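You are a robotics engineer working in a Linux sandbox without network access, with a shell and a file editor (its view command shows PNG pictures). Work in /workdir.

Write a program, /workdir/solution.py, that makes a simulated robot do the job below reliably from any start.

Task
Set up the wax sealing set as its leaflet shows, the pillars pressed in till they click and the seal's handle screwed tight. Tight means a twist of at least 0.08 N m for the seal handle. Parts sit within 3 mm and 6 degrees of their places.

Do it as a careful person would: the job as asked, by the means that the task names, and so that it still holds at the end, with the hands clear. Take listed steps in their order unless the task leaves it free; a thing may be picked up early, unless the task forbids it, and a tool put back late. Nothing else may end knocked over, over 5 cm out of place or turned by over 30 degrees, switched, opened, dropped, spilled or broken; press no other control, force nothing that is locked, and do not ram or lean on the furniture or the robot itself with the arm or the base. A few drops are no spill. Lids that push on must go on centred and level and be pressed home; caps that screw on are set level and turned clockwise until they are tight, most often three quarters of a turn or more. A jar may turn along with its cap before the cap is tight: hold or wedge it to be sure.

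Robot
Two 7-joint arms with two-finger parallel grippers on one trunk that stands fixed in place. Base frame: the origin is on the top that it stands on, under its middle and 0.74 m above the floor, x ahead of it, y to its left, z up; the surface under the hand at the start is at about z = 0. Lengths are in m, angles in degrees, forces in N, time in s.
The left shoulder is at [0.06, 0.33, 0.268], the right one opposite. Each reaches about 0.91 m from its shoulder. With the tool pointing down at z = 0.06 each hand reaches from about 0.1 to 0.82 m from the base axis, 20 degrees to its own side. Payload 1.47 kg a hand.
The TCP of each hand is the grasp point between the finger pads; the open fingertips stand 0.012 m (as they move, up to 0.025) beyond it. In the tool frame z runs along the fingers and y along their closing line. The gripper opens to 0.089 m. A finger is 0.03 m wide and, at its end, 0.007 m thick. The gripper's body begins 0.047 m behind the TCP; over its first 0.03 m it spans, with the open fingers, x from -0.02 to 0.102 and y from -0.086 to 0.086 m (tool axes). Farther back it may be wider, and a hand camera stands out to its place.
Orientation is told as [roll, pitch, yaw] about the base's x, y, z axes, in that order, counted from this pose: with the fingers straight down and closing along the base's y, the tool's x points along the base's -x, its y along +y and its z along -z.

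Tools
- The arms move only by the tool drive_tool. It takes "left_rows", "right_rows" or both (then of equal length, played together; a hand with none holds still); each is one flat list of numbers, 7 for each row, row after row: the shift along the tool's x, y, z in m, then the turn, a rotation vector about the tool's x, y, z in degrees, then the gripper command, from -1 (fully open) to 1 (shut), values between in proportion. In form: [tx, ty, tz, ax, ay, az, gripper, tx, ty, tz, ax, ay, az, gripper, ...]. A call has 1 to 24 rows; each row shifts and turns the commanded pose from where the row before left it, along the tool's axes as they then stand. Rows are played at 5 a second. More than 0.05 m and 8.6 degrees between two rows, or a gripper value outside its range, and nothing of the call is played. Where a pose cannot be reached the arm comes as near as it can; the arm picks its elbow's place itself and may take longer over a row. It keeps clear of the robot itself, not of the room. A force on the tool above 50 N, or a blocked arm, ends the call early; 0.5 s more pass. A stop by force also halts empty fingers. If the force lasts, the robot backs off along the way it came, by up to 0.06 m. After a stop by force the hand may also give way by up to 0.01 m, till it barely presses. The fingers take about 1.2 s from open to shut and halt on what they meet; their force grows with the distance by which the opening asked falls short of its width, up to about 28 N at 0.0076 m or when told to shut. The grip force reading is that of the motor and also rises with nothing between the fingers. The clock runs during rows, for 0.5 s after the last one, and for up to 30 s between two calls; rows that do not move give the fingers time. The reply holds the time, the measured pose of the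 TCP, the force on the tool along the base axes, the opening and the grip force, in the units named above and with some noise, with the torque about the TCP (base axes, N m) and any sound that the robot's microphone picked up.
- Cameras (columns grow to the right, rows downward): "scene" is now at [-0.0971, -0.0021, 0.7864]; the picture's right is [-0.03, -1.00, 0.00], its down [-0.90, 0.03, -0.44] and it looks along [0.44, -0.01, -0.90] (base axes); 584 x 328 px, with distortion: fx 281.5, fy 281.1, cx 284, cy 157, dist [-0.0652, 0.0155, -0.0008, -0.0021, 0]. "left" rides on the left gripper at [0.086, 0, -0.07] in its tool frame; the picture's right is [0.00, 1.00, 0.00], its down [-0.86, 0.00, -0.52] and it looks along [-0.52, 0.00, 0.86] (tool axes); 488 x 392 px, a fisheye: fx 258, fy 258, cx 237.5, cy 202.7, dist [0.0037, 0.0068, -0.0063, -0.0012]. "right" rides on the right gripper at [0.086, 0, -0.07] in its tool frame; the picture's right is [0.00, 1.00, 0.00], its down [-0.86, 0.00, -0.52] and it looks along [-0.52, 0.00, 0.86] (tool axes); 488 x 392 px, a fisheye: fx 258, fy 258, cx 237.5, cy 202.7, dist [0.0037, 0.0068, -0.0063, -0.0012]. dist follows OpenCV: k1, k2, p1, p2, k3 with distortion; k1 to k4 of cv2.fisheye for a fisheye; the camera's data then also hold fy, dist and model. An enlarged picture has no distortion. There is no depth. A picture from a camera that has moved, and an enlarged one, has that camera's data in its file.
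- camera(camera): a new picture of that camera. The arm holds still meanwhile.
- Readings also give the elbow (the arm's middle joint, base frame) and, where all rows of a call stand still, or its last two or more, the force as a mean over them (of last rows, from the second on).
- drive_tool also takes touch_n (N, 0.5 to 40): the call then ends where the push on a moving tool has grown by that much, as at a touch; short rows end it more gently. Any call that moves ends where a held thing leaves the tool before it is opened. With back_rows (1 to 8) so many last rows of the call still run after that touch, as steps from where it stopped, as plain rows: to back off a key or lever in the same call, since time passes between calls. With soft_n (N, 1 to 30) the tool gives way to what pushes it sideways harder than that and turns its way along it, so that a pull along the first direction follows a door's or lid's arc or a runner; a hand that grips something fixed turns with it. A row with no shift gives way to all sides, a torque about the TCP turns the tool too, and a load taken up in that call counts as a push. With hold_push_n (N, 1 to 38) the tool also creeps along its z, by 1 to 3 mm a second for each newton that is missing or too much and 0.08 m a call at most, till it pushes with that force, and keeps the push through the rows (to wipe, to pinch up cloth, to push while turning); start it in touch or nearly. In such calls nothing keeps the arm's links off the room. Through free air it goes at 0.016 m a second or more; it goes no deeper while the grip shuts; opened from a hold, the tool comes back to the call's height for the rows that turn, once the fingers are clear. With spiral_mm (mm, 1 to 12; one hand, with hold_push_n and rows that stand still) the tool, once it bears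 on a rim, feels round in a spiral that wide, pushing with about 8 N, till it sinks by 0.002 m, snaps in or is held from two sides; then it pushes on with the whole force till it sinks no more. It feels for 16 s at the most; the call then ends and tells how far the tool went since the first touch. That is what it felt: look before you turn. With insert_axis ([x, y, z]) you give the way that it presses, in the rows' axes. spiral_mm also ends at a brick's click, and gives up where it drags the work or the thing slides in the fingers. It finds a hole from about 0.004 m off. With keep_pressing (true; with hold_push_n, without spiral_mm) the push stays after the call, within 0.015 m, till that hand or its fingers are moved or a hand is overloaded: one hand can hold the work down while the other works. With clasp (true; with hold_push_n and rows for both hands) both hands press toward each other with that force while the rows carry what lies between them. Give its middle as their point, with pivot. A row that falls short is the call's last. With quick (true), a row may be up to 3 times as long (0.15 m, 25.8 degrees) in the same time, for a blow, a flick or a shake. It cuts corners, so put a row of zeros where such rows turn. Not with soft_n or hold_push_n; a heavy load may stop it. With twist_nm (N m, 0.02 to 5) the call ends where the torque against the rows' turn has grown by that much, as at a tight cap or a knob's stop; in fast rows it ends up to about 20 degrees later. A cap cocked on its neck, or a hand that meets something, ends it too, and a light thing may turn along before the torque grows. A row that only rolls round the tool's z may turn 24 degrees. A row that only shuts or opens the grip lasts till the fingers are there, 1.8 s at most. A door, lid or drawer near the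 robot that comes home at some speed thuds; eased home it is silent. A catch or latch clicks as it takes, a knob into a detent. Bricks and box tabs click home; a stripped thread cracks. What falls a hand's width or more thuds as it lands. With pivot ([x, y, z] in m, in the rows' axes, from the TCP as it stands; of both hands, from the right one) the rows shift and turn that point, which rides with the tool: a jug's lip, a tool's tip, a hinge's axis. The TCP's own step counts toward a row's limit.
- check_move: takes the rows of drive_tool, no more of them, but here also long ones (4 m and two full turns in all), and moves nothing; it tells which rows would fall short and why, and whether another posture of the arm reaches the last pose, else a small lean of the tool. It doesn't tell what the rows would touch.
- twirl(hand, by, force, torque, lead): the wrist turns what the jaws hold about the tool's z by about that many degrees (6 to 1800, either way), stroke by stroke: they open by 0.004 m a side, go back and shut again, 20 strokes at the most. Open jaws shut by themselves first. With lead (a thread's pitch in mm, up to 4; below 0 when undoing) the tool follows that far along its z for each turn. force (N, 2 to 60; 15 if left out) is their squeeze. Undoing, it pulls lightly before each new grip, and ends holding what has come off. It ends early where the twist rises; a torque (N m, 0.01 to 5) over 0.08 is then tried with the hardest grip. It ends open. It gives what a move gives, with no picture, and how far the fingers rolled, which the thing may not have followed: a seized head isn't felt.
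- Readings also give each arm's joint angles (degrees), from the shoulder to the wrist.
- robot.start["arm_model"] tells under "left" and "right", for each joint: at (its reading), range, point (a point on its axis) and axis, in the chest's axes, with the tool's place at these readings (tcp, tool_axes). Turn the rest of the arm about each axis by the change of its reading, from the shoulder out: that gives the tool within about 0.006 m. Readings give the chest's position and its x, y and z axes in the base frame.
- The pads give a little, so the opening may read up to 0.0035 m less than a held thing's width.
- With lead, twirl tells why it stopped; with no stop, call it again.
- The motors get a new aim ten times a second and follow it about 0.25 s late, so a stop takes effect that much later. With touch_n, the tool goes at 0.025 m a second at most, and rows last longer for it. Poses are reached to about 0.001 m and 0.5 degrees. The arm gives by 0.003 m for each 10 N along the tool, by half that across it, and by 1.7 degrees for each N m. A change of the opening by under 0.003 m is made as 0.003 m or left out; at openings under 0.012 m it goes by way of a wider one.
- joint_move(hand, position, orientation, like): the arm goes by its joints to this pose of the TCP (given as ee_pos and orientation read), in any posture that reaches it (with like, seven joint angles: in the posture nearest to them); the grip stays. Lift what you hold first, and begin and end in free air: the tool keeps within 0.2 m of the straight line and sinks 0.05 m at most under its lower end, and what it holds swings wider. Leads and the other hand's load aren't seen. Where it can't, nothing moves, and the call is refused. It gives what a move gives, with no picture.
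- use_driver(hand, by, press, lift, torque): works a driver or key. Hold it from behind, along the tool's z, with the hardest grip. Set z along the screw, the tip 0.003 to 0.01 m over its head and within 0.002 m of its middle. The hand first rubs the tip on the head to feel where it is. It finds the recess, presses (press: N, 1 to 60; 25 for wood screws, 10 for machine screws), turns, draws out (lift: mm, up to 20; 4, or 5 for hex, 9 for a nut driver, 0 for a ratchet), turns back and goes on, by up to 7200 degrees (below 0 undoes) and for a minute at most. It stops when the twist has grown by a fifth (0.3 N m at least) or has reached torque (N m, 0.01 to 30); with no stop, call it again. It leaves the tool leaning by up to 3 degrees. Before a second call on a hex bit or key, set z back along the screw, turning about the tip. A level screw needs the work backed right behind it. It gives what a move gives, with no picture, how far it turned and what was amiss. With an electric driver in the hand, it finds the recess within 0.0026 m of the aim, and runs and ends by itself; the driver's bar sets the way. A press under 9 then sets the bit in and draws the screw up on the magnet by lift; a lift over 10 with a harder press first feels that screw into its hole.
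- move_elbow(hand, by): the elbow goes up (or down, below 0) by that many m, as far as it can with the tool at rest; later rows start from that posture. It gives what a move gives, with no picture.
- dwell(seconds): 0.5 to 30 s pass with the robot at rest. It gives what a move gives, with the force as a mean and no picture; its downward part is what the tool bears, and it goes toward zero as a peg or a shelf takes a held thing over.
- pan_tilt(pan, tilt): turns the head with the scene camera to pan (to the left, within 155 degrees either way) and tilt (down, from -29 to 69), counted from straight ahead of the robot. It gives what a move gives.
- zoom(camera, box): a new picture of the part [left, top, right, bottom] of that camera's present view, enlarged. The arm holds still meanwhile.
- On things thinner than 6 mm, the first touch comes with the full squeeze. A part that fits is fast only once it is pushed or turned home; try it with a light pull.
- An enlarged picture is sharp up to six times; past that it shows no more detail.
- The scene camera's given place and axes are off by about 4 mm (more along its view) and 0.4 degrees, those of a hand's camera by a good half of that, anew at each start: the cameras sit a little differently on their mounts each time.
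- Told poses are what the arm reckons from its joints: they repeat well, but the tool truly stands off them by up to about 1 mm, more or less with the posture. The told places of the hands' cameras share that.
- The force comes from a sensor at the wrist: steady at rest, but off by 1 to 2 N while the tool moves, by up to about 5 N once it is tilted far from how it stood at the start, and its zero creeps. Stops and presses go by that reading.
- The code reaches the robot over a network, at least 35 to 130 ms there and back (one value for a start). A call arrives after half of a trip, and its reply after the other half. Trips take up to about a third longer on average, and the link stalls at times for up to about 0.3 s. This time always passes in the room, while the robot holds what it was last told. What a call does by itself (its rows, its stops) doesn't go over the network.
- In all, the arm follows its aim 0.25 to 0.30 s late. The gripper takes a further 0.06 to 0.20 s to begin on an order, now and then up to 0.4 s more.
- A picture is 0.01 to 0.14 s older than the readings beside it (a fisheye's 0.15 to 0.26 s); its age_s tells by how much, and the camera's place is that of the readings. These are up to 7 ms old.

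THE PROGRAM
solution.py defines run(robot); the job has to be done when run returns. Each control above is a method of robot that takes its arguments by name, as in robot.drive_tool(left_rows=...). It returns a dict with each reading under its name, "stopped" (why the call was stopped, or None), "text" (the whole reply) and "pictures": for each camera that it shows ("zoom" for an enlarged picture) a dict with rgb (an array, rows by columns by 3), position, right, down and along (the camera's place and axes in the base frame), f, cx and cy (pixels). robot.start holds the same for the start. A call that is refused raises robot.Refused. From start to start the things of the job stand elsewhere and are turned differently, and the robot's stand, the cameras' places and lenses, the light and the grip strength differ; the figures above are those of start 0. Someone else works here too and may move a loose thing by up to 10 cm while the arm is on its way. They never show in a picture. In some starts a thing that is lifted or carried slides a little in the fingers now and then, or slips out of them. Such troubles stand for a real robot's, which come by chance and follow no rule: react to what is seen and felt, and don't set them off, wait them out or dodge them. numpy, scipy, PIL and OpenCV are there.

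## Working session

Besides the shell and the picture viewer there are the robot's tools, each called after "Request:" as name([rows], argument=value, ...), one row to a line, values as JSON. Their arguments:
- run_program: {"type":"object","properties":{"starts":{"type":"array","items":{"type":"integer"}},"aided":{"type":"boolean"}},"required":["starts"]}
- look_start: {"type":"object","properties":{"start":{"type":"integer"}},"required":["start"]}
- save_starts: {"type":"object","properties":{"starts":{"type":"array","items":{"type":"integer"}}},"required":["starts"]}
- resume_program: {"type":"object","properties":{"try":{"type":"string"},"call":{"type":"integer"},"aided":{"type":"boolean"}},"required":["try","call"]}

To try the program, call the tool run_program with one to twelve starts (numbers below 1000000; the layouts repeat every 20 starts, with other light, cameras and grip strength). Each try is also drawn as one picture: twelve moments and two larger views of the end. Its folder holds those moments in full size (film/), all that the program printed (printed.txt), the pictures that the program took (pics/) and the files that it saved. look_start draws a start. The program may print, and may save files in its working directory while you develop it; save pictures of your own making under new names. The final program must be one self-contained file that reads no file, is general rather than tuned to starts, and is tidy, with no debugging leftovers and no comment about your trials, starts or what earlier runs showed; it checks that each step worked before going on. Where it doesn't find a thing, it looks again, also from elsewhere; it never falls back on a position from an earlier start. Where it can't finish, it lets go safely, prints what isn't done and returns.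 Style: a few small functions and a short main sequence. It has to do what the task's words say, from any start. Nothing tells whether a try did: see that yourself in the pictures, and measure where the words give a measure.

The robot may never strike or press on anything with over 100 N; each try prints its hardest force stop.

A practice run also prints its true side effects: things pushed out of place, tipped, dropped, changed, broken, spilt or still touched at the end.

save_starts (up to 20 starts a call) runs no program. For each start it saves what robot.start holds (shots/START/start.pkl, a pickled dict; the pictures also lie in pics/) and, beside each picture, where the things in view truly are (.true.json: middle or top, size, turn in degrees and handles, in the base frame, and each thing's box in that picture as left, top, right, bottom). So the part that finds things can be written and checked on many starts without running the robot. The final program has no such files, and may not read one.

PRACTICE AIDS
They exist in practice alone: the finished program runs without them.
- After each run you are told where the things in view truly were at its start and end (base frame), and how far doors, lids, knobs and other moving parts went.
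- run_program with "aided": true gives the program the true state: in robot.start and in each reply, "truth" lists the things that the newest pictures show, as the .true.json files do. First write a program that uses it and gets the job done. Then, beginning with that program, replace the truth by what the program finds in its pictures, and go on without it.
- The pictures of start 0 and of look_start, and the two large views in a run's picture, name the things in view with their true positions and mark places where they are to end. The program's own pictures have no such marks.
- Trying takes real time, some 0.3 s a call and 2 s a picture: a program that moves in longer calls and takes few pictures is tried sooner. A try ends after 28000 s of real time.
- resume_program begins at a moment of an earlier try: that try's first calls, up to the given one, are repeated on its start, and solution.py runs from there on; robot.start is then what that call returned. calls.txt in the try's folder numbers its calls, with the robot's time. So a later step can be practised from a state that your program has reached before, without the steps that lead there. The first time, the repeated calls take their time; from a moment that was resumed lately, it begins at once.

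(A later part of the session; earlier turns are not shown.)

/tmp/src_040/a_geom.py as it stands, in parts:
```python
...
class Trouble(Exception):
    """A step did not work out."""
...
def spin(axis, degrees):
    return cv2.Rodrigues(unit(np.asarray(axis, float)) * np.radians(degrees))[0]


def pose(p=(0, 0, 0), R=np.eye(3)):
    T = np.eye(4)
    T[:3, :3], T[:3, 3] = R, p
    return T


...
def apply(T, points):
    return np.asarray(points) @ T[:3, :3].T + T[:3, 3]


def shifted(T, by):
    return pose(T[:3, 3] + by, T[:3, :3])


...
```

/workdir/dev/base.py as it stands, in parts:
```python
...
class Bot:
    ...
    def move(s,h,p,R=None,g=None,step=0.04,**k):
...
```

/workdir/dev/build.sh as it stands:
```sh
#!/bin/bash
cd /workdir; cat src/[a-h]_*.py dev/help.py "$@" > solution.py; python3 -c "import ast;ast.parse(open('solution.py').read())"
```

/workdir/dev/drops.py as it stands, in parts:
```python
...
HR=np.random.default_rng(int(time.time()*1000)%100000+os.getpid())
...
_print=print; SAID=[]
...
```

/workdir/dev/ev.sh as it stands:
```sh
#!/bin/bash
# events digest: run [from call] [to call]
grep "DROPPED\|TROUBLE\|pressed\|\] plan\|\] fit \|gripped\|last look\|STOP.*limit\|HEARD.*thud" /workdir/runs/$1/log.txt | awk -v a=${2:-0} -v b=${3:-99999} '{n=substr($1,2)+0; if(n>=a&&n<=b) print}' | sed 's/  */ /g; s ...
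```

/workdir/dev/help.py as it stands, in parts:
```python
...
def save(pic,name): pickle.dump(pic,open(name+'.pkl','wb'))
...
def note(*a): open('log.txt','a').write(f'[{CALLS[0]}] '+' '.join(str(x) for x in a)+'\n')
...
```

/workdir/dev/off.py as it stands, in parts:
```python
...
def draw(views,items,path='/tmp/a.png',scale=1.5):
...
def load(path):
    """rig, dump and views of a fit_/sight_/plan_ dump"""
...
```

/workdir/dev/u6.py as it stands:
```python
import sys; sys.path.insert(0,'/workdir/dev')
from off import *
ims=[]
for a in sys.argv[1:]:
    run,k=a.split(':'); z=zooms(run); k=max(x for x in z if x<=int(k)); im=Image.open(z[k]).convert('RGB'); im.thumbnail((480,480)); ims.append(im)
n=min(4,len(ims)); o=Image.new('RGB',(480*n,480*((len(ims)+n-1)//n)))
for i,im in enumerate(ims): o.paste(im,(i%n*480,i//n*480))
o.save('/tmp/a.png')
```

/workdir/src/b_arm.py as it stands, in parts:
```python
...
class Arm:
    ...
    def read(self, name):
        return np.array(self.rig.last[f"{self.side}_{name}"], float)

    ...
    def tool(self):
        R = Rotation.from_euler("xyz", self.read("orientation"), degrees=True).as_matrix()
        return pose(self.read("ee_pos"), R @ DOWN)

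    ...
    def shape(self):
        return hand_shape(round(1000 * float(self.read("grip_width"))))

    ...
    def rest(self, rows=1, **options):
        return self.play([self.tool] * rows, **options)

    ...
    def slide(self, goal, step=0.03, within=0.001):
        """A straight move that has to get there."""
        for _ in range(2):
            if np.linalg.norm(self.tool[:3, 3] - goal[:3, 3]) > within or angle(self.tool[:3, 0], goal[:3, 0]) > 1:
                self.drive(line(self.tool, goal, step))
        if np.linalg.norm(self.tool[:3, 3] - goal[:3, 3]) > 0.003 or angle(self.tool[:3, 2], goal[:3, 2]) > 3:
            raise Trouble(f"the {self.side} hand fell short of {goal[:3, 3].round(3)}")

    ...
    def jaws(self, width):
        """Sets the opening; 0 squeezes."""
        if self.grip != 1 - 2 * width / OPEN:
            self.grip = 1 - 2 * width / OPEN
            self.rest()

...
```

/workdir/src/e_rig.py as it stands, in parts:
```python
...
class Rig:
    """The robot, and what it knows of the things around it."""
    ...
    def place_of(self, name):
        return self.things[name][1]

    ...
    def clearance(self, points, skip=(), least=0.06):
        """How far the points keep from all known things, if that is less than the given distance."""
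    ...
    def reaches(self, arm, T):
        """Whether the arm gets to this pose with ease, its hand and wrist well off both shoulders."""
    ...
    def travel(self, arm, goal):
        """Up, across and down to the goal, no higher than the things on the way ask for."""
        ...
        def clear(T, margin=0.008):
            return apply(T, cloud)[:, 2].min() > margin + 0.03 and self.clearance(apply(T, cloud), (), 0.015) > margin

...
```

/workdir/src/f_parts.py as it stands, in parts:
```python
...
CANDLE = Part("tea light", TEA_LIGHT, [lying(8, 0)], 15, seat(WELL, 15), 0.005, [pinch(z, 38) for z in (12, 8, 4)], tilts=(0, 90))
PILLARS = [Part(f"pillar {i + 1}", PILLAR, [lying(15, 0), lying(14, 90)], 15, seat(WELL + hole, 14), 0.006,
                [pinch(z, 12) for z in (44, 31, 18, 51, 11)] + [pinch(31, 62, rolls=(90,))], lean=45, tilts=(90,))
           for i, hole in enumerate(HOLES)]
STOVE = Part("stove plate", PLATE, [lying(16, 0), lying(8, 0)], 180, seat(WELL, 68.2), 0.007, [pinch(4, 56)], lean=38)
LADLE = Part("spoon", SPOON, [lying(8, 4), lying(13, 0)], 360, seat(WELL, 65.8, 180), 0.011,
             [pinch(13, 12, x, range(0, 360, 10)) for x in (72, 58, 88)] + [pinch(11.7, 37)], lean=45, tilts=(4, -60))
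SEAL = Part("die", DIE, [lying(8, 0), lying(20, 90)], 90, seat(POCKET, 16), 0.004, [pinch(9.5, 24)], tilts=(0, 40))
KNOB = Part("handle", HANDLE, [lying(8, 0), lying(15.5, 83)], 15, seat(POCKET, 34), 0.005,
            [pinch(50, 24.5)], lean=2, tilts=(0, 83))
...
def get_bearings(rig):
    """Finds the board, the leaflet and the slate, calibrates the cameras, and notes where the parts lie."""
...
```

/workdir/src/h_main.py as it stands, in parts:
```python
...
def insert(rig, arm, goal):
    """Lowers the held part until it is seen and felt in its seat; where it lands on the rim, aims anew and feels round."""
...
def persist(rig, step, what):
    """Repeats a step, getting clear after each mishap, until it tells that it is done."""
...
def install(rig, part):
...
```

```bash
cd /workdir; grep -n "STOP\|HEARD" runs/042_start19/log.txt | cut -c1-150; grep -c "stops so far" runs/041_start19/trace.txt runs/042_start19/trace.txt; grep -m2 -B3 "stops so far" runs/042_start19/trace.txt | cut -c1-200; dev/ev.sh 041_start19 590 625; sed -n '1p;612,621p' runs/042_start19/calls.txt | tr '\n' ';'; echo; sed -n '612,619p' runs/041_start19/calls.txt | tr '\n' ';'; grep -E "^61[2-9] " runs/041_start19/trace.txt | cut -c1-75; grep -n "refused" runs/041_start19/log.txt | cut -c1-100;  python3 dev/u6.py 042_start19:626 042_start19:633 2>&1 | tail -1
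```

```text
runs/041_start19/trace.txt:0
runs/042_start19/trace.txt:200
595 drive_tool right n=10 [0.3282, -0.2645, 0.1593] [-0.2, 0.2, 120.1] q=[-1.3, -36.4, 15.2, 159.9, 10.6, 55.8, 65.0] w=0.0887 F=[-0.1, -0.1, 0.2]  []
      right joints allow a turn about the tool's z of: [140.0, -310.0]
      stops so far: 1, the hardest at 59 N
596 drive_tool right n=3 [0.327, -0.2641, 0.1601] [0.3, 0.0, 120.1] q=[-1.3, -36.3, 15.1, 159.5, 10.6, 56.5, 65.0] w=0.0887 F=[-0.2, 0.3, 0.3]  []
      right joints allow a turn about the tool's z of: [140.0, -310.0]
      stops so far: 1, the hardest at 59 N
[594] fit stove plate [361.5 -70.4 75.8] 0.0 0.79
[604] fit spoon [337. -300. 10.] 7.7 0.72
[604] plan right True [74.6 0. 32.8] [0. 7.5 0.] 0.012 0.018 [361.1 -70.3 73.8]
[609] last look [0.3 -0.2 -0.] 0.85 1.0
[613] gripped [0.3169, -0.2326, 0.0507] w 0.0128 F [-0.2, -0.1, 0.1]
[616] DROPPED spoon [0.4059 -0.1246 0.1433]
[616] TROUBLE spoon test drop
[624] fit spoon [431.3 -25.9 0.7] 4.3 0.8
1 1.2 s joint_move;612 1173.0 s drive_tool;613 1174.8 s drive_tool;614 1180.3 s drive_tool;615 1184.4 s drive_tool;616 1185.6 s drive_tool;617 1187.5 s drive_tool;618 1192.5 s drive_tool;619 1195.2 s drive_tool;620 1196.4 s drive_tool;621 1196.5 s zoom;
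612 1174.0 s drive_tool;613 1175.8 s drive_tool;614 1181.3 s drive_tool;615 1185.4 s drive_tool;616 1186.7 s drive_tool;617 1188.5 s drive_tool;618 1193.5 s drive_tool;619 1194.8 s drive_tool;612 drive_tool right n=16 [0.3171, -0.2327, 0.0509] [-0.5, -0.2, 104.9] q=[
613 drive_tool right n=1 [0.3169, -0.2326, 0.0507] [-0.5, -0.2, 104.9] q=[-
614 drive_tool right n=6 [0.3171, -0.233, 0.0681] [-0.5, -0.2, 104.9] q=[-2
615 drive_tool right n=5 [0.3165, -0.2336, 0.1435] [-0.5, -0.2, 104.9] q=[-
616 drive_tool right n=24 [0.4059, -0.1246, 0.1433] [-4.6, 3.4, -71.2] q=[2
617 drive_tool right n=17 [0.4179, -0.3807, 0.3994] [-0.2, 0.3, 179.8] q=[-
618 drive_tool right n=3 [0.4204, -0.3803, 0.3999] [-0.2, -0.3, 179.9] q=[-
619 drive_tool right n=1 [0.4206, -0.3803, 0.3999] [-0.2, -0.2, 179.9] q=[-
22:[92] TROUBLE putting in the tea light joint_move was refused: it found no way there; nothing move
```

```bash
cd /workdir; cat > dev/toss.py <<'E'
# test harness: sets parts loose over the leaflet's foot
_grip=grip
def grip(rig,part,move):
    _grip(rig,part,move)
    if TOSS.get(part.name,0)>0:
        TOSS[part.name]-=1; arm=move.arm
        arm.slide(shifted(arm.tool,0.02*Z),step=0.005,within=0.003)
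        for k in range(400):
            spot_=apply(rig.place_of('leaflet'),(HR.uniform(-.19,.19),HR.uniform(-0.004,0.012),0.045+k*0.0002))
            R=spin(Z,HR.uniform(0,360))@arm.tool[:3,:3]; goal=pose(spot_-R@apply(arm.load[1],part.shape.middle),R)
            cloud=np.vstack([arm.shape.cloud,apply(arm.load[1],part.shape.points[::5])])
            if rig.reaches(arm,goal) and rig.clearance(apply(goal,cloud))>0.009: break
        rig.travel(arm,goal); arm.jaws(arm.span+0.012); arm.rest(3)
        note('DROPPED',part.name,arm.read('ee_pos')); rig.aim=None
        raise Trouble('test drop')
def run(robot):
    rig=Rig(robot); persist(rig, lambda: get_bearings(rig), "finding the set")
    for chain_ in ORDER:
        try:
            for part in chain_: install(rig,part)
        except (Trouble,SystemError) as t: _print('gave up',t); SAID.clear()
E
cat > dev/p.py <<'E'
DROP={}; TOSS={n:1 for n in ('tea light','pillar 4','stove plate','spoon','die','handle')}; ORDER=[[CANDLE],[*PILLARS,STOVE,LADLE],[SEAL,KNOB]]; RESUME=None
E
sed -i 's/"DROPPED\\|TROUBLE/"DROPPED\\|drag\\|TROUBLE/' dev/ev.sh; dev/build.sh dev/p.py dev/drops.py dev/toss.py
```

```text
(no output)
```

Request:
run_program(starts=[19,8,14,2])

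```text
start 19: the program crashed; ended at 837 s after 473 calls; force stops 0; side effects: none; picture: runs/043_start19/film.png
truly, at the start (base frame, m): slate foot middle [0.328, -0.06, 0.018], turned 162.0 degrees; tea light middle [0.326, 0.25, 0.008], turned 88.0 degrees; stove plate middle [0.246, 0.152, 0.02], turned -89.0 degrees; melting spoon middle [0.326, -0.263, 0.024], turned 105.0 degrees; seal die middle [0.183, -0.195, 0.02], turned 110.0 degrees; brass pillar middle [0.345, 0.19, 0.046], turned -89.0 degrees; brass pillar middle [0.346, 0.145, 0.046], turned -89.0 degrees; brass pillar middle [0.347, 0.1, 0.046], turned -89.0 degrees; brass pillar middle [0.347, 0.055, 0.046], turned -89.0 degrees; seal handle middle [0.399, -0.31, 0.019], turned 96.0 degrees; sealing leaflet middle [0.56, -0.029, 0.133], turned -92.0 degrees; sealing project board middle [0.29, -0.081, 0.012], turned -89.0 degrees; painting cloth middle [0.311, 0.407, 0.02], its own corners [[0.293, 0.404, 0.001], [0.252, 0.326, 0.007], [0.356, 0.377, 0.001], [0.405, 0.513, 0.018]], 29% lying open
truly, at the end (base frame, m): slate foot middle [0.328, -0.06, 0.018], turned 162.0 degrees; tea light middle [0.361, -0.07, 0.031], turned -14.0 degrees; stove plate middle [0.451, -0.012, 0.018], turned -92.0 degrees; melting spoon middle [0.326, -0.263, 0.024], turned 105.0 degrees; seal die middle [0.183, -0.195, 0.02], turned 110.0 degrees; brass pillar middle [0.336, -0.043, 0.052], turned -179.0 degrees; brass pillar middle [0.385, -0.099, 0.052], turned -101.0 degrees; brass pillar middle [0.324, -0.079, 0.052], turned 69.0 degrees; brass pillar middle [0.397, -0.063, 0.052], turned 87.0 degrees; seal handle middle [0.399, -0.31, 0.019], turned 96.0 degrees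; sealing leaflet middle [0.56, -0.029, 0.133], turned -92.0 degrees; sealing project board middle [0.29, -0.081, 0.012], turned -89.0 degrees; painting cloth middle [0.311, 0.407, 0.02], its own corners [[0.293, 0.404, 0.001], [0.252, 0.326, 0.007], [0.356, 0.377, 0.001], [0.405, 0.513, 0.018]], 29% lying open; address label middle [0.287, 0.632, 0.075], turned -90.0 degrees
tea light: test drop
pillar 4: test drop
stove plate: test drop
stove plate: the fingers missed the stove plate
Traceback (most recent call last):
  File "solution.py", line 1522, in run
    for part in chain_: install(rig,part)
                        ~~~~~~~^^^^^^^^^^
  File "solution.py", line 1365, in install
    persist(rig, step, f"putting in the {part.name}")
    ~~~~~~~^^^^^^^^^^^^^^^^^^^^^^^^^^^^^^^^^^^^^^^^^^
  File "solution.py", line 1348, in persist
    if step():
       ~~~~^^
  File "solution.py", line 1362, in step
    return fasten(rig, part) if in_place(rig, part) else carry(rig, part)
                                                         ~~~~~^^^^^^^^^^^
  File "solution.py", line 1251, in carry
    return drag(rig, part)
  File "solution.py", line 1238, in drag
    top = np.r_[(point + 0.008 * unit(way))[:2], points[:, 2].max() + tip_reach(0)]
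                                                 ~~~~~~~~~~~~~~~~^^
ValueError: zero-size array to reduction operation maximum which has no identity

start 8: the program ran to its end; ended at 2021 s after 997 calls; force stops 0; side effects: none; picture: runs/043_start8/film.png
truly, at the start (base frame, m): slate foot middle [0.324, -0.024, 0.018], turned -90.0 degrees; tea light middle [0.312, 0.298, 0.013], turned -151.0 degrees; stove plate middle [0.304, 0.21, 0.02], turned -90.0 degrees; melting spoon middle [0.404, -0.224, 0.023], turned -90.0 degrees; seal die middle [0.211, -0.11, 0.016], turned -119.0 degrees; brass pillar middle [0.404, 0.246, 0.046], turned -90.0 degrees; brass pillar middle [0.404, 0.201, 0.046], turned -90.0 degrees; brass pillar middle [0.404, 0.156, 0.046], turned -90.0 degrees; brass pillar middle [0.404, 0.111, 0.046], turned -90.0 degrees; seal handle middle [0.289, -0.412, 0.011], turned -124.0 degrees; address label middle [0.337, 0.682, 0.075], turned -90.0 degrees; label feeder middle [0.375, 0.682, 0.038], turned -90.0 degrees; sealing leaflet middle [0.591, -0.049, 0.133], turned -90.0 degrees; teal tape gun middle [0.308, 0.821, 0.029], turned 2.0 degrees; sealing project board middle [0.344, -0.024, 0.012], turned -90.0 degrees; painting cloth middle [0.361, 0.457, 0.02], its own corners [[0.343, 0.454, 0.001], [0.302, 0.376, 0.007], [0.406, 0.427, 0.001], [0.456, 0.563, 0.018]], 29% lying open
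truly, at the end (base frame, m): slate foot middle [0.324, -0.024, 0.018], turned -90.0 degrees; tea light middle [0.324, 0.01, 0.031], turned -61.0 degrees; stove plate middle [0.324, 0.009, 0.08], turned 90.0 degrees; melting spoon middle [0.325, 0.049, 0.083], turned 90.0 degrees; seal die middle [0.324, -0.082, 0.036], turned 90.0 degrees; brass pillar middle [0.305, -0.022, 0.052], turned -96.0 degrees; brass pillar middle [0.343, 0.042, 0.052], turned -95.0 degrees; brass pillar middle [0.305, 0.042, 0.052], turned 8.0 degrees; brass pillar middle [0.343, -0.022, 0.052], turned -77.0 degrees; seal handle middle [0.324, -0.082, 0.071], turned 34.0 degrees; sealing project board middle [0.344, -0.024, 0.012], turned -90.0 degrees; sealing leaflet middle [0.596, -0.049, 0.133], turned -91.0 degrees; painting cloth middle [0.361, 0.457, 0.02], its own corners [[0.343, 0.454, 0.001], [0.302, 0.376, 0.007], [0.406, 0.427, 0.001], [0.456, 0.563, 0.018]], 29% lying open
tea light: test drop
tea light: joint_move was refused: it found no way there; nothing moved
pillar 4: test drop
stove plate: test drop
spoon: test drop
spoon: the fingers missed the spoon
spoon: the left hand was stopped: stopped in row 6 (left hand): the held thing left the tool; the commanded po
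die: test drop
handle: test drop

start 14: the program crashed; ended at 1128 s after 601 calls; force stops 0; side effects: none; picture: runs/043_start14/film.png
truly, at the start (base frame, m): slate foot middle [0.274, -0.124, 0.018], turned -90.0 degrees; tea light middle [0.254, 0.016, 0.016], turned -90.0 degrees; stove plate middle [0.254, 0.11, 0.02], turned -90.0 degrees; melting spoon middle [0.377, -0.151, 0.015], turned 73.0 degrees; seal die middle [0.193, -0.165, 0.02], turned 55.0 degrees; brass pillar middle [0.354, 0.146, 0.046], turned -90.0 degrees; brass pillar middle [0.354, 0.101, 0.046], turned -90.0 degrees; brass pillar middle [0.354, 0.056, 0.046], turned -90.0 degrees; brass pillar middle [0.354, 0.011, 0.046], turned -90.0 degrees; seal handle middle [0.339, -0.377, 0.019], turned 40.0 degrees; sealing leaflet middle [0.534, -0.174, 0.133], turned -92.0 degrees; sealing project board middle [0.294, -0.124, 0.012], turned -90.0 degrees; painting cloth middle [0.311, 0.357, 0.02], its own corners [[0.293, 0.354, 0.001], [0.252, 0.276, 0.007], [0.356, 0.327, 0.001], [0.405, 0.463, 0.018]], 29% lying open
truly, at the end (base frame, m): slate foot middle [0.274, -0.124, 0.018], turned -90.0 degrees; tea light middle [0.273, -0.09, 0.031], turned -118.0 degrees; stove plate middle [0.44, -0.04, 0.02], turned -91.0 degrees; melting spoon middle [0.377, -0.151, 0.015], turned 73.0 degrees; seal die middle [0.193, -0.165, 0.02], turned 55.0 degrees; brass pillar middle [0.255, -0.122, 0.052], turned 81.0 degrees; brass pillar middle [0.293, -0.122, 0.052], turned 146.0 degrees; brass pillar middle [0.255, -0.058, 0.052], turned 3.0 degrees; brass pillar middle [0.293, -0.058, 0.052], turned -86.0 degrees; seal handle middle [0.339, -0.377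, 0.019], turned 40.0 degrees; sealing leaflet middle [0.541, -0.172, 0.133], turned -91.0 degrees; sealing project board middle [0.294, -0.124, 0.012], turned -90.0 degrees; painting cloth middle [0.311, 0.357, 0.02], its own corners [[0.293, 0.354, 0.001], [0.252, 0.276, 0.007], [0.356, 0.327, 0.001], [0.405, 0.463, 0.018]], 29% lying open; address label middle [0.287, 0.582, 0.075], turned -90.0 degrees; label feeder middle [0.325, 0.582, 0.038], turned -90.0 degrees
tea light: test drop
pillar 4: test drop
pillar 4: the fingers missed the pillar 4
pillar 4: the fingertips met nothing
stove plate: test drop
Traceback (most recent call last):
  File "solution.py", line 1522, in run
    for part in chain_: install(rig,part)
                        ~~~~~~~^^^^^^^^^^
  File "solution.py", line 1365, in install
    persist(rig, step, f"putting in the {part.name}")
    ~~~~~~~^^^^^^^^^^^^^^^^^^^^^^^^^^^^^^^^^^^^^^^^^^
  File "solution.py", line 1348, in persist
    if step():
       ~~~~^^
  File "solution.py", line 1362, in step
    return fasten(rig, part) if in_place(rig, part) else carry(rig, part)
                                                         ~~~~~^^^^^^^^^^^
  File "solution.py", line 1251, in carry
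    return drag(rig, part)
  File "solution.py", line 1238, in drag
    top = np.r_[(point + 0.008 * unit(way))[:2], points[:, 2].max() + tip_reach(0)]
                                                 ~~~~~~~~~~~~~~~~^^
ValueError: zero-size array to reduction operation maximum which has no identity

start 2: the program ran to its end; ended at 1777 s after 898 calls; force stops 0; side effects: none; picture: runs/043_start2/film.png
truly, at the start (base frame, m): slate foot middle [0.303, 0.017, 0.018], turned 141.0 degrees; tea light middle [0.162, -0.035, 0.013], turned -47.0 degrees; stove plate middle [0.254, 0.26, 0.02], turned -90.0 degrees; melting spoon middle [0.338, -0.187, 0.015], turned -46.0 degrees; seal die middle [0.312, -0.301, 0.015], turned -153.0 degrees; brass pillar middle [0.354, 0.296, 0.046], turned -90.0 degrees; brass pillar middle [0.354, 0.251, 0.046], turned -90.0 degrees; brass pillar middle [0.354, 0.206, 0.046], turned -90.0 degrees; brass pillar middle [0.354, 0.161, 0.046], turned -90.0 degrees; seal handle middle [0.219, -0.201, 0.019], turned -29.0 degrees; sealing leaflet middle [0.534, 0.008, 0.133], turned -92.0 degrees; sealing project board middle [0.294, 0.026, 0.012], turned -90.0 degrees; painting cloth middle [0.311, 0.507, 0.02], its own corners [[0.293, 0.504, 0.001], [0.252, 0.426, 0.007], [0.356, 0.477, 0.001], [0.406, 0.613, 0.018]], 29% lying open
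truly, at the end (base frame, m): slate foot middle [0.303, 0.017, 0.018], turned 141.0 degrees; tea light middle [0.329, -0.005, 0.031], turned -18.0 degrees; stove plate middle [0.33, -0.005, 0.08], turned 141.0 degrees; melting spoon middle [0.36, -0.03, 0.083], turned -38.0 degrees; seal die middle [0.259, 0.054, 0.036], turned -39.0 degrees; brass pillar middle [0.293, 0.001, 0.052], turned -141.0 degrees; brass pillar middle [0.317, 0.03, 0.052], turned -79.0 degrees; brass pillar middle [0.366, -0.01, 0.052], turned 6.0 degrees; brass pillar middle [0.342, -0.04, 0.052], turned -82.0 degrees; seal handle middle [0.259, 0.054, 0.071], turned 134.0 degrees; sealing project board middle [0.294, 0.026, 0.012], turned -90.0 degrees; sealing leaflet middle [0.539, 0.008, 0.133], turned -92.0 degrees; painting cloth middle [0.311, 0.507, 0.02], its own corners [[0.293, 0.504, 0.001], [0.252, 0.426, 0.007], [0.356, 0.477, 0.001], [0.406, 0.613, 0.018]], 29% lying open
tea light: test drop
pillar 4: test drop
stove plate: test drop
spoon: test drop
spoon: the fingers missed the spoon
die: test drop
handle: test drop
```

```bash
cd /workdir; dev/build.sh dev/none.py; for r in 19 14; do a=$(grep "DROPPED stove" runs/043_start$r/log.txt | sed 's/\[\([0-9]*\)\].*/\1/'); dev/ev.sh 043_start$r $((a+1)) 9999 110 | grep -v "HEARD"; done; a=$(grep "DROPPED pillar" runs/043_start14/log.txt | sed 's/\[\([0-9]*\)\].*/\1/'); dev/ev.sh 043_start14 $((a+1)) $((a+110)) 110 | grep -v "HEARD\|last look"; grep -h "drag" runs/043_start{8,2}/log.txt; p=$(ls runs/043_start19/fit_* | sed 's/.*fit_//;s/.pkl//' | sort -n | tail -1); q=$(ls runs/043_start14/fit_* | sed 's/.*fit_//;s/.pkl//' | sort -n | tail -1); python3 - <<E
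import sys; sys.path.insert(0,'/workdir/dev')
from off import *
ims=[]
for f in ('043_start19/fit_$p','043_start14/fit_$q'):
    g,D,vs,part=load('/workdir/runs/'+f+'.pkl'); draw(vs[-2:],[(part.shape,D['result'][0]),g.things['leaflet']],scale=0.7); ims.append(np.array(Image.open('/tmp/a.png')))
h=max(i.shape[0] for i in ims); Image.fromarray(np.hstack([np.pad(i,((0,h-i.shape[0]),(0,0),(0,0))) for i in ims])).save('/tmp/a.png')
E
```

```text
[423] fit stove plate [453. -11.7 14.4] 30.4 0.65
[427] fit stove plate [452.8 -12.1 14.4] 30.3 0.69
[427] plan right True [0. 0. 24.2] [0. 0. 180.] 0.056 0.005 [361.2 -70.4 76.2]
[439] last look [1.2 -0.2 -0.1] 0.68 1.0
[442] gripped [0.4374, -0.0104, 0.0415] w 0.0608 F [0.3, -0.2, 1.0]
[443] TROUBLE stove plate the fingers missed the stove plate
[454] fit stove plate [453.5 -11. 13.2] 30.1 0.83
[454] plan left True [0. 0. 24.2] [0. 0. 180.] 0.056 0.005 [361.2 -70.4 76.2]
[460] last look [0.6 -0.6 0.3] 0.76 1.0
[463] gripped [0.4376, -0.0115, 0.0414] w 0.0608 F [0.5, -0.7, 0.3]
[464] TROUBLE stove plate the fingers missed the stove plate
[473] fit stove plate [453.9 -11.2 14.6] 30.5 0.76
[601] fit stove plate [440.3 -39.1 14.6] 37.3 0.67
[414] fit pillar 4 [422.4 -171.2 32.3] 111.4 0.21
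[419] fit pillar 4 [420.4 -201.7 5.] 89.8 0.7
[430] fit pillar 4 [420.9 -201.5 5.5] 90.4 0.8
[430] plantime 7
[430] plan right False [-22. -3.4 31.] [57.1 -85.5 -85.5] 0.062 0.006 [249.5 11.6 13.9]
[438] gripped [0.4242, -0.1716, 0.0326] w 0.048 F [-1.9, 0.4, 6.7]
[440] TROUBLE pillar 4 the fingers missed the pillar 4
[448] fit pillar 4 [423.1 -201.3 5.7] 90.6 0.79
[448] plantime 6
[448] plan left False [-20.6 -3.9 31.] [57.1 -85.5 -85.5] 0.062 0.01 [354.8 -90.5 13.9]
[459] gripped [0.4287, -0.1729, 0.0299] w 0.0619 F [-1.9, -0.1, 5.1]
[477] fit pillar 4 [383.6 -36.8 11.8] 89.8 0.68
[477] plan right True [-23.7 0. 51.4] [-68.9 0. 166.3] 0.012 0.018 [293.8 -121.3 21.9]
[485] gripped [0.3819, -0.0417, 0.0375] w 0.0115 F [0.2, 0.6, -0.4]
[507] fit pillar 4 [290.8 -121.5 20.4] 0.0 0.58
```

View /tmp/a.png

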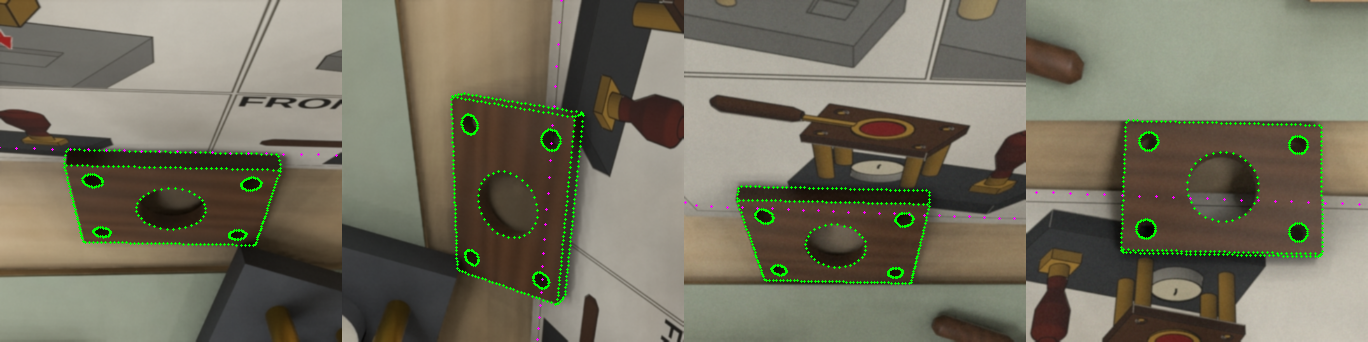

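```bash
cd /workdir && wc -l src/* && cat dev/build.sh && cat dev/help.py && cat src/a_geom.py src/b_arm.py
```

```text
   80 src/a_geom.py
  168 src/b_arm.py
  130 src/c_shapes.py
  167 src/d_vision.py
  170 src/e_rig.py
  273 src/f_parts.py
  133 src/g_job.py
  262 src/h_main.py
 1383 total
#!/bin/bash
cd /workdir; cat src/[a-h]_*.py dev/help.py "$@" > solution.py; python3 -c "import ast;ast.parse(open('solution.py').read())"


import pickle, time
def save(pic,name): pickle.dump(pic,open(name+'.pkl','wb'))
def mm(T): return (T[:3,3]*1000).round(1)
def deg(T): return np.degrees(rotvec(T[:3,:3])).round(1)
LOG=[]; CALLS=[0]
def note(*a): open('log.txt','a').write(f'[{CALLS[0]}] '+' '.join(str(x) for x in a)+'\n')
def truth(rig,name): return [t for t in rig.robot.start['truth'] if t['name']==name]
_call=Rig.call
def call(self,name,**o):
    CALLS[0]+=1
    r=_call(self,name,**o)
    h=re.findall(r'^heard: .*',r['text'],re.M)
    if h: note('HEARD',h,name)
    if r.get('stopped') and 'changed by as much' not in r['stopped']: note('STOP',name,r['stopped'][:200])
    return r
Rig.call=call
SHAPES={k:v for k,v in globals().items() if isinstance(v,Shape)}
def checkpoint(g,tag):
    names={id(v):k for k,v in SHAPES.items()}
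    pickle.dump(dict(things={k:(names[id(s)],T) for k,(s,T) in g.things.items()},mounts=g.mounts,tints=g.tints,head=g.head,fast=g.fast,placed=[p.name for p in g.placed],start=g.robot.start,
        arms=[(a.grip,a.load and (a.load[0].name,a.load[1])) for a in g.arms],calls=CALLS[0]),open(f'ck_{CALLS[0]}.pkl','wb'))
    note('CHECKPOINT',tag,g.last['time_s'],'cpu',round(time.process_time()))
def restore(robot,path):
    D=pickle.load(open(path,'rb')); now=robot.start; robot.start=D['start']; g=Rig(robot); g.last=now if 'left_ee_pos' in now else robot.dwell(seconds=0.5)
    g.things={k:(SHAPES[s],T) for k,(s,T) in D['things'].items()}; g.mounts,g.tints,g.head,g.fast=D['mounts'],D['tints'],D['head'],D['fast']; CALLS[0]=D['calls']; g.placed=[p for p in PARTS if p.name in D['placed']]
    for a,(grip,load) in zip(g.arms,D['arms']):
        a.grip=grip; a.load=load and (next(p for p in PARTS if p.name==load[0]),load[1])
    return g
def say(arm,tag):
    L=arm.rig.last; h=arm.side
    note(' ',tag,L['time_s'],'z',L[h+'_ee_pos'],'w',L[h+'_grip_width'],'F',L[h+'_wrist_force'],'M',L[h+'_ft_torque'],(L['stopped'] or '')[:90])
_call2=Rig.call
def call2(self,name,**o):
    r=_call2(self,name,**o)
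    if name not in ('zoom','camera','check_move'):
        side=o.get('hand') or ('left' if 'left_rows' in o else 'right')
        with open('trace.txt','a') as f:
            f.write(f"{CALLS[0]} {name} {side} n={len(o.get(side+'_rows',()))//7} {r.get(side+'_ee_pos')} {r.get(side+'_orientation')} q={r.get(side+'_joint angles')} w={r.get(side+'_grip_width')} F={r.get(side+'_wrist_force')} {o.get('position','')} {np.round(o.get('like',()))}\n")
            for l in r['text'].split('\n'):
                if not re.match(r'(time_s|left_|right_|chest|head pan|$)',l): f.write('      '+l[:400]+'\n')
    return r
Rig.call=call2
# dumps for offline work
import copy
_pic=Rig.picture; RAW=[]
_View=View.__init__
def View_init(self,picture,mount,tint,screens):
    _View(self,picture,mount,tint,screens); self.raw=(picture,mount,tint,[(shape_name(s),T) for s,T in screens])
def shape_name(s):
    for k,v in SHAPES.items():
        if v is s: return k
    if len(s.pieces)==2: return s.pieces
    return int(round(2000*min(abs(s.pieces[3][1][:,1]))))
View.__init__=View_init
def state(g):
    return dict(things={k:(shape_name(s),T) for k,(s,T) in g.things.items()},mounts=g.mounts,tints=g.tints,head=g.head,last={k:v for k,v in g.last.items() if k!='pictures'},
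        loads=[a.load and (a.load[0].name,a.load[1],a.span) for a in g.arms],shunned=[(a.side,T) for a,T in g.shunned],truth=TRUTH[0])
TRUTH=[None]
def picture2(self,*a,**k):
    v=_pic(self,*a,**k); RAW.append(v.raw); del RAW[:-6]; return v
Rig.picture=picture2
_call3=Rig.call
def call3(self,name,**o):
    r=_call3(self,name,**o)
    if name=='zoom' and 'truth' in r: TRUTH[0]=r['truth']
    return r
Rig.call=call3
DUMP=True
_sight,_close_fit,_plan=sight,close_fit,Planner.plan
def sight(rig,arm):
    st=state(rig); RAW.clear()
    try: return _sight(rig,arm)
    finally:
        if DUMP: pickle.dump(dict(st,truth=TRUTH[0],side=arm.side,raw=list(RAW),result=arm.load[1]),open(f'sight_{CALLS[0]}.pkl','wb'))
def close_fit(rig,part,views,T):
    r=_close_fit(rig,part,views,T)
    if DUMP: pickle.dump(dict(state(rig),part=part.name,raw=[v.raw for v in views],prior=T,result=r),open(f'fit_{CALLS[0]}.pkl','wb'))
    return r
def plan2(self):
    t0=time.process_time()
    if DUMP: pickle.dump(dict(state(self.rig),part=self.part.name),open(f'plan_{CALLS[0]}.pkl','wb'))
    try: return _plan(self)
    finally:
        if time.process_time()-t0>5: note('plantime',round(time.process_time()-t0))
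Planner.plan=plan2
import re
from contextlib import suppress
from dataclasses import dataclass
from functools import cache, partial
from itertools import chain, islice, product

import cv2
import numpy as np
from scipy.spatial import ConvexHull
from scipy.spatial.transform import Rotation

X, Y, Z = np.eye(3)
DOWN = np.diag([-1.0, 1.0, -1.0])
RANDOM = np.random.default_rng(0)


class Trouble(Exception):
    """A step did not work out."""


# ---------------------------------------------------------------- geometry

def unit(v):
    return v / max(np.linalg.norm(v), 1e-12)


def spin(axis, degrees):
    return cv2.Rodrigues(unit(np.asarray(axis, float)) * np.radians(degrees))[0]


def pose(p=(0, 0, 0), R=np.eye(3)):
    T = np.eye(4)
    T[:3, :3], T[:3, 3] = R, p
    return T


def turn(axis, degrees):
    return pose(R=spin(axis, degrees))


def inverse(T):
    return pose(-T[:3, :3].T @ T[:3, 3], T[:3, :3].T)


def apply(T, points):
    return np.asarray(points) @ T[:3, :3].T + T[:3, 3]


def shifted(T, by):
    return pose(T[:3, 3] + by, T[:3, :3])


def rotvec(R):
    return Rotation.from_matrix(R).as_rotvec()


def angle(a, b):
    return np.degrees(np.arctan2(np.linalg.norm(np.cross(a, b)), a @ b))


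def swing(a, b):
    """The least rotation that takes direction a to direction b."""
    return spin(np.cross(a, b) + 1e-12 * X, angle(a, b))


def upright(p, yaw):
    """A tool pose with the fingers down; at yaw 0 its camera is on the robot's side."""
    return pose(p, spin(Z, yaw) @ DOWN)


def line(start, goal, step, roll_near=0.0):
    """Poses on the straight way to the goal; of the ways to roll there, the one nearest to roll_near."""
    lean = rotvec(swing(start[:3, 2], goal[:3, 2]))
    roll = np.degrees(rotvec(start[:3, :3].T @ cv2.Rodrigues(-lean)[0] @ goal[:3, :3])[2])
    roll += 360 * round((roll_near - roll) / 360)
    shift = goal[:3, 3] - start[:3, 3]
    n = int(max(np.linalg.norm(shift) / step, (abs(roll) + np.degrees(np.linalg.norm(lean))) / 8)) + 1
    return [pose(start[:3, 3] + s * shift, cv2.Rodrigues(s * lean)[0] @ start[:3, :3] @ spin(Z, s * roll))
            for s in np.arange(1, n + 1) / n]


# ---------------------------------------------------------------- arms

ELBOW_OUT = 0.385
OPEN = 0.089


class Arm:
    """One arm: its kinematics, and moves that keep the elbow up and in."""

    def __init__(self, rig, side):
        self.rig, self.side, self.grip = rig, side, -1.0
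        self.sign = 1 if side == "left" else -1
        start = rig.robot.start
        model = start["arm_model"][side]
        chest = pose(start["chest position"], np.transpose(start["chest axes"]))
        self.q0, self.limits = np.array(model["at"]), np.array(model["range"])
        self.points = apply(chest, model["point"])
        self.axes = np.array([unit(chest[:3, :3] @ a) for a in model["axis"]])
        self.tool0 = chest @ pose(model["tcp"], Rotation.from_matrix(np.transpose(model["tool_axes"])).as_matrix())
        self.load = None          # the part in the fingers, and its pose in the tool's frame
        self.source = None        # the tool's pose when it took that part
        self.span = 0.0           # the part's width between the fingers

    def read(self, name):
        return np.array(self.rig.last[f"{self.side}_{name}"], float)

    @property
    def tool(self):
        R = Rotation.from_euler("xyz", self.read("orientation"), degrees=True).as_matrix()
        return pose(self.read("ee_pos"), R @ DOWN)

    @property
    def shape(self):
        return hand_shape(round(1000 * float(self.read("grip_width"))))

    @property
    def links(self):
        """The upper arm and the forearm, roughly."""
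        ball = lathe((35, -75), (78, -25), (78, 25), (35, 75), sides=8)
        joints = self.forward(self.read("joint angles"))[1][1::2, None] + [1.5 * ball, 1.2 * ball, ball]
        return Shape([("pale", np.vstack(joints[i:i + 2])) for i in (0, 1)], spacing=1)

    def forward(self, q):
        """Tool pose, and a point and the axis of each joint."""
        R, t, points, axes = np.eye(3), np.zeros(3), [], []
        for point, axis, change in zip(self.points, self.axes, np.radians(q - self.q0)):
            points.append(R @ point + t)
            axes.append(R @ axis)
            R = R @ cv2.Rodrigues(axis * change)[0]
            t = points[-1] - R @ point
        return pose(t, R) @ self.tool0, np.array(points), np.array(axes)

    def follow(self, q, goal, rounds, free=np.ones(7)):
        """The least motion of the free joints to the goal, as the controller does it, and what is left over."""
        for _ in range(rounds):
            T, points, axes = self.forward(q)
            error = np.r_[goal[:3, 3] - T[:3, 3], cv2.Rodrigues(goal[:3, :3] @ T[:3, :3].T)[0].ravel()]
            if np.linalg.norm(error) < 3e-4:
                break
            J = np.vstack([np.cross(axes, T[:3, 3] - points).T, axes.T]) * free
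            step = J.T @ np.linalg.solve(J @ J.T + 1e-5 * np.eye(6), error)
            q = q + np.degrees(step / max(1.0, np.abs(step).max() / 0.4))
        return q, np.linalg.norm(error)

    def slack(self, q):
        """Degrees left to the nearest joint limit; an elbow that stands out to the side counts alike."""
        elbow = self.forward(q)[1][3]
        return min((q - self.limits[:, 0]).min(), (self.limits[:, 1] - q).min(),
                   500 * (ELBOW_OUT - self.sign * elbow[1]))

    def strain(self, point):
        """How far a point lies from the ring in which the arm works best."""
        return abs(np.hypot(*(point - self.points[0])[:2]) - 0.42)

    def posture(self, goal):
        """Joint angles for a tool pose, or None where it is out of reach."""
        wrist = goal[:3, 3] - 0.2 * goal[:3, 2] - self.points[1]
        q = np.array([np.degrees(np.arctan2(wrist[1], wrist[0])) * self.axes[0, 2], -10, 0, 125, 0, 60, 0.0])
        now = self.forward(q)[0][:3, :3]
        left = (swing(now[:, 2], goal[:3, 2]) @ now).T @ goal[:3, :3]
        q[6] = np.degrees(np.arctan2(left[1, 0], left[0, 0])) * (self.axes[6] @ self.tool0[:3, 2])
        for q[2] in (0, 15, 30, 45):
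            q, error = self.follow(q, goal, 14, np.arange(7) != 2)
            if error > 1e-3 or self.sign * self.forward(q)[1][3, 1] < ELBOW_OUT - 0.03:
                break
        q[6] = (q[6] + 180) % 360 - 180
        return q if error < 1e-3 and self.slack(q) > 2 else None

    def play(self, path, **options):
        """Drives through the poses, one row each."""
        rows, last = [], self.tool
        for T in path:
            step = inverse(last) @ T
            rows += [*step[:3, 3], *np.degrees(rotvec(step[:3, :3])), self.grip]
            last = T
        return self.rig.call("drive_tool", **{f"{self.side}_rows": [float(v) for v in rows]}, **options)

    def rest(self, rows=1, **options):
        return self.play([self.tool] * rows, **options)

    def drive(self, path):
        """Drives through the poses unhindered, and comes to rest."""
        for i in range(0, len(path), 22):
            if self.play(path[i:i + 22] + 2 * path[i:i + 22][-1:])["stopped"]:
                raise Trouble(f"the {self.side} hand was stopped: {self.rig.last['stopped']}")

    def slide(self, goal, step=0.03, within=0.001):
        """A straight move that has to get there."""
        for _ in range(2):
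            if np.linalg.norm(self.tool[:3, 3] - goal[:3, 3]) > within or angle(self.tool[:3, 0], goal[:3, 0]) > 1:
                self.drive(line(self.tool, goal, step))
        if np.linalg.norm(self.tool[:3, 3] - goal[:3, 3]) > 0.003 or angle(self.tool[:3, 2], goal[:3, 2]) > 3:
            raise Trouble(f"the {self.side} hand fell short of {goal[:3, 3].round(3)}")

    def creep(self, goal, force, step=0.001):
        """A slow, straight move that ends at a touch; tells whether it did."""
        path = line(self.tool, goal, step)
        for i in range(0, len(path), 24):
            if self.play(path[i:i + 24], touch_n=force)["stopped"]:
                return True
        return False

    def route(self, start, goal):
        """The straight way to a reachable goal, with the wrist turning the way that its range allows."""
        roll = (self.posture(goal)[6] - self.read("joint angles")[6]) * (self.axes[6] @ self.tool0[:3, 2])
        return line(start, goal, 0.035, roll)

    def rearrange(self, goal, clear):
        """Goes by the joints into the preferred posture, as high above the goal as the swing needs to be clear."""
        for lift in np.outer((0, 0.02, 0.04, 0.07, 0.1, 0.15), Z):
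            start, end = self.follow(self.read("joint angles"), shifted(self.tool, lift), 10)[0], self.posture(shifted(goal, lift))
            if end is not None and all(clear(self.forward(q)[0]) for q in np.linspace(start, end, 16)):
                self.slide(shifted(self.tool, lift), within=0.003)
                angles = Rotation.from_matrix(goal[:3, :3] @ DOWN).as_euler("xyz", degrees=True)
                self.rig.call("joint_move", hand=self.side, position=(goal[:3, 3] + lift).tolist(),
                              orientation=angles.tolist(), like=end.tolist())
                return
        raise Trouble(f"the {self.side} arm has no room to change its posture")

    def sweep(self, goal, clear):
        """A long move in free air: straight as far as the joints allow it, else by the joints."""
        for _ in range(8):
            q, path, good = self.read("joint angles"), self.route(self.tool, goal), 0
            for T in path:
                q, best = self.follow(q, T, 3)[0], self.posture(T)
                if self.slack(q) < 1 or best is not None and (abs(q[2] - best[2]) > 28 or self.slack(q) < min(8, self.slack(best) - 3)):
                    break
                good += 1
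            self.drive(path[:good])
            if good == len(path):
                break
            self.rearrange(next(T for T in path[good:] if self.posture(T) is not None), clear)
        self.slide(goal, within=0.003)

    def jaws(self, width):
        """Sets the opening; 0 squeezes."""
        if self.grip != 1 - 2 * width / OPEN:
            self.grip = 1 - 2 * width / OPEN
            self.rest()

    def holds(self):
        return self.span - 0.004 < self.read("grip_width") < self.span + 0.002

    def withdraw(self, opening):
        self.jaws(opening)
        self.slide(self.tool @ pose(-0.035 * Z), step=0.01, within=0.003)
```

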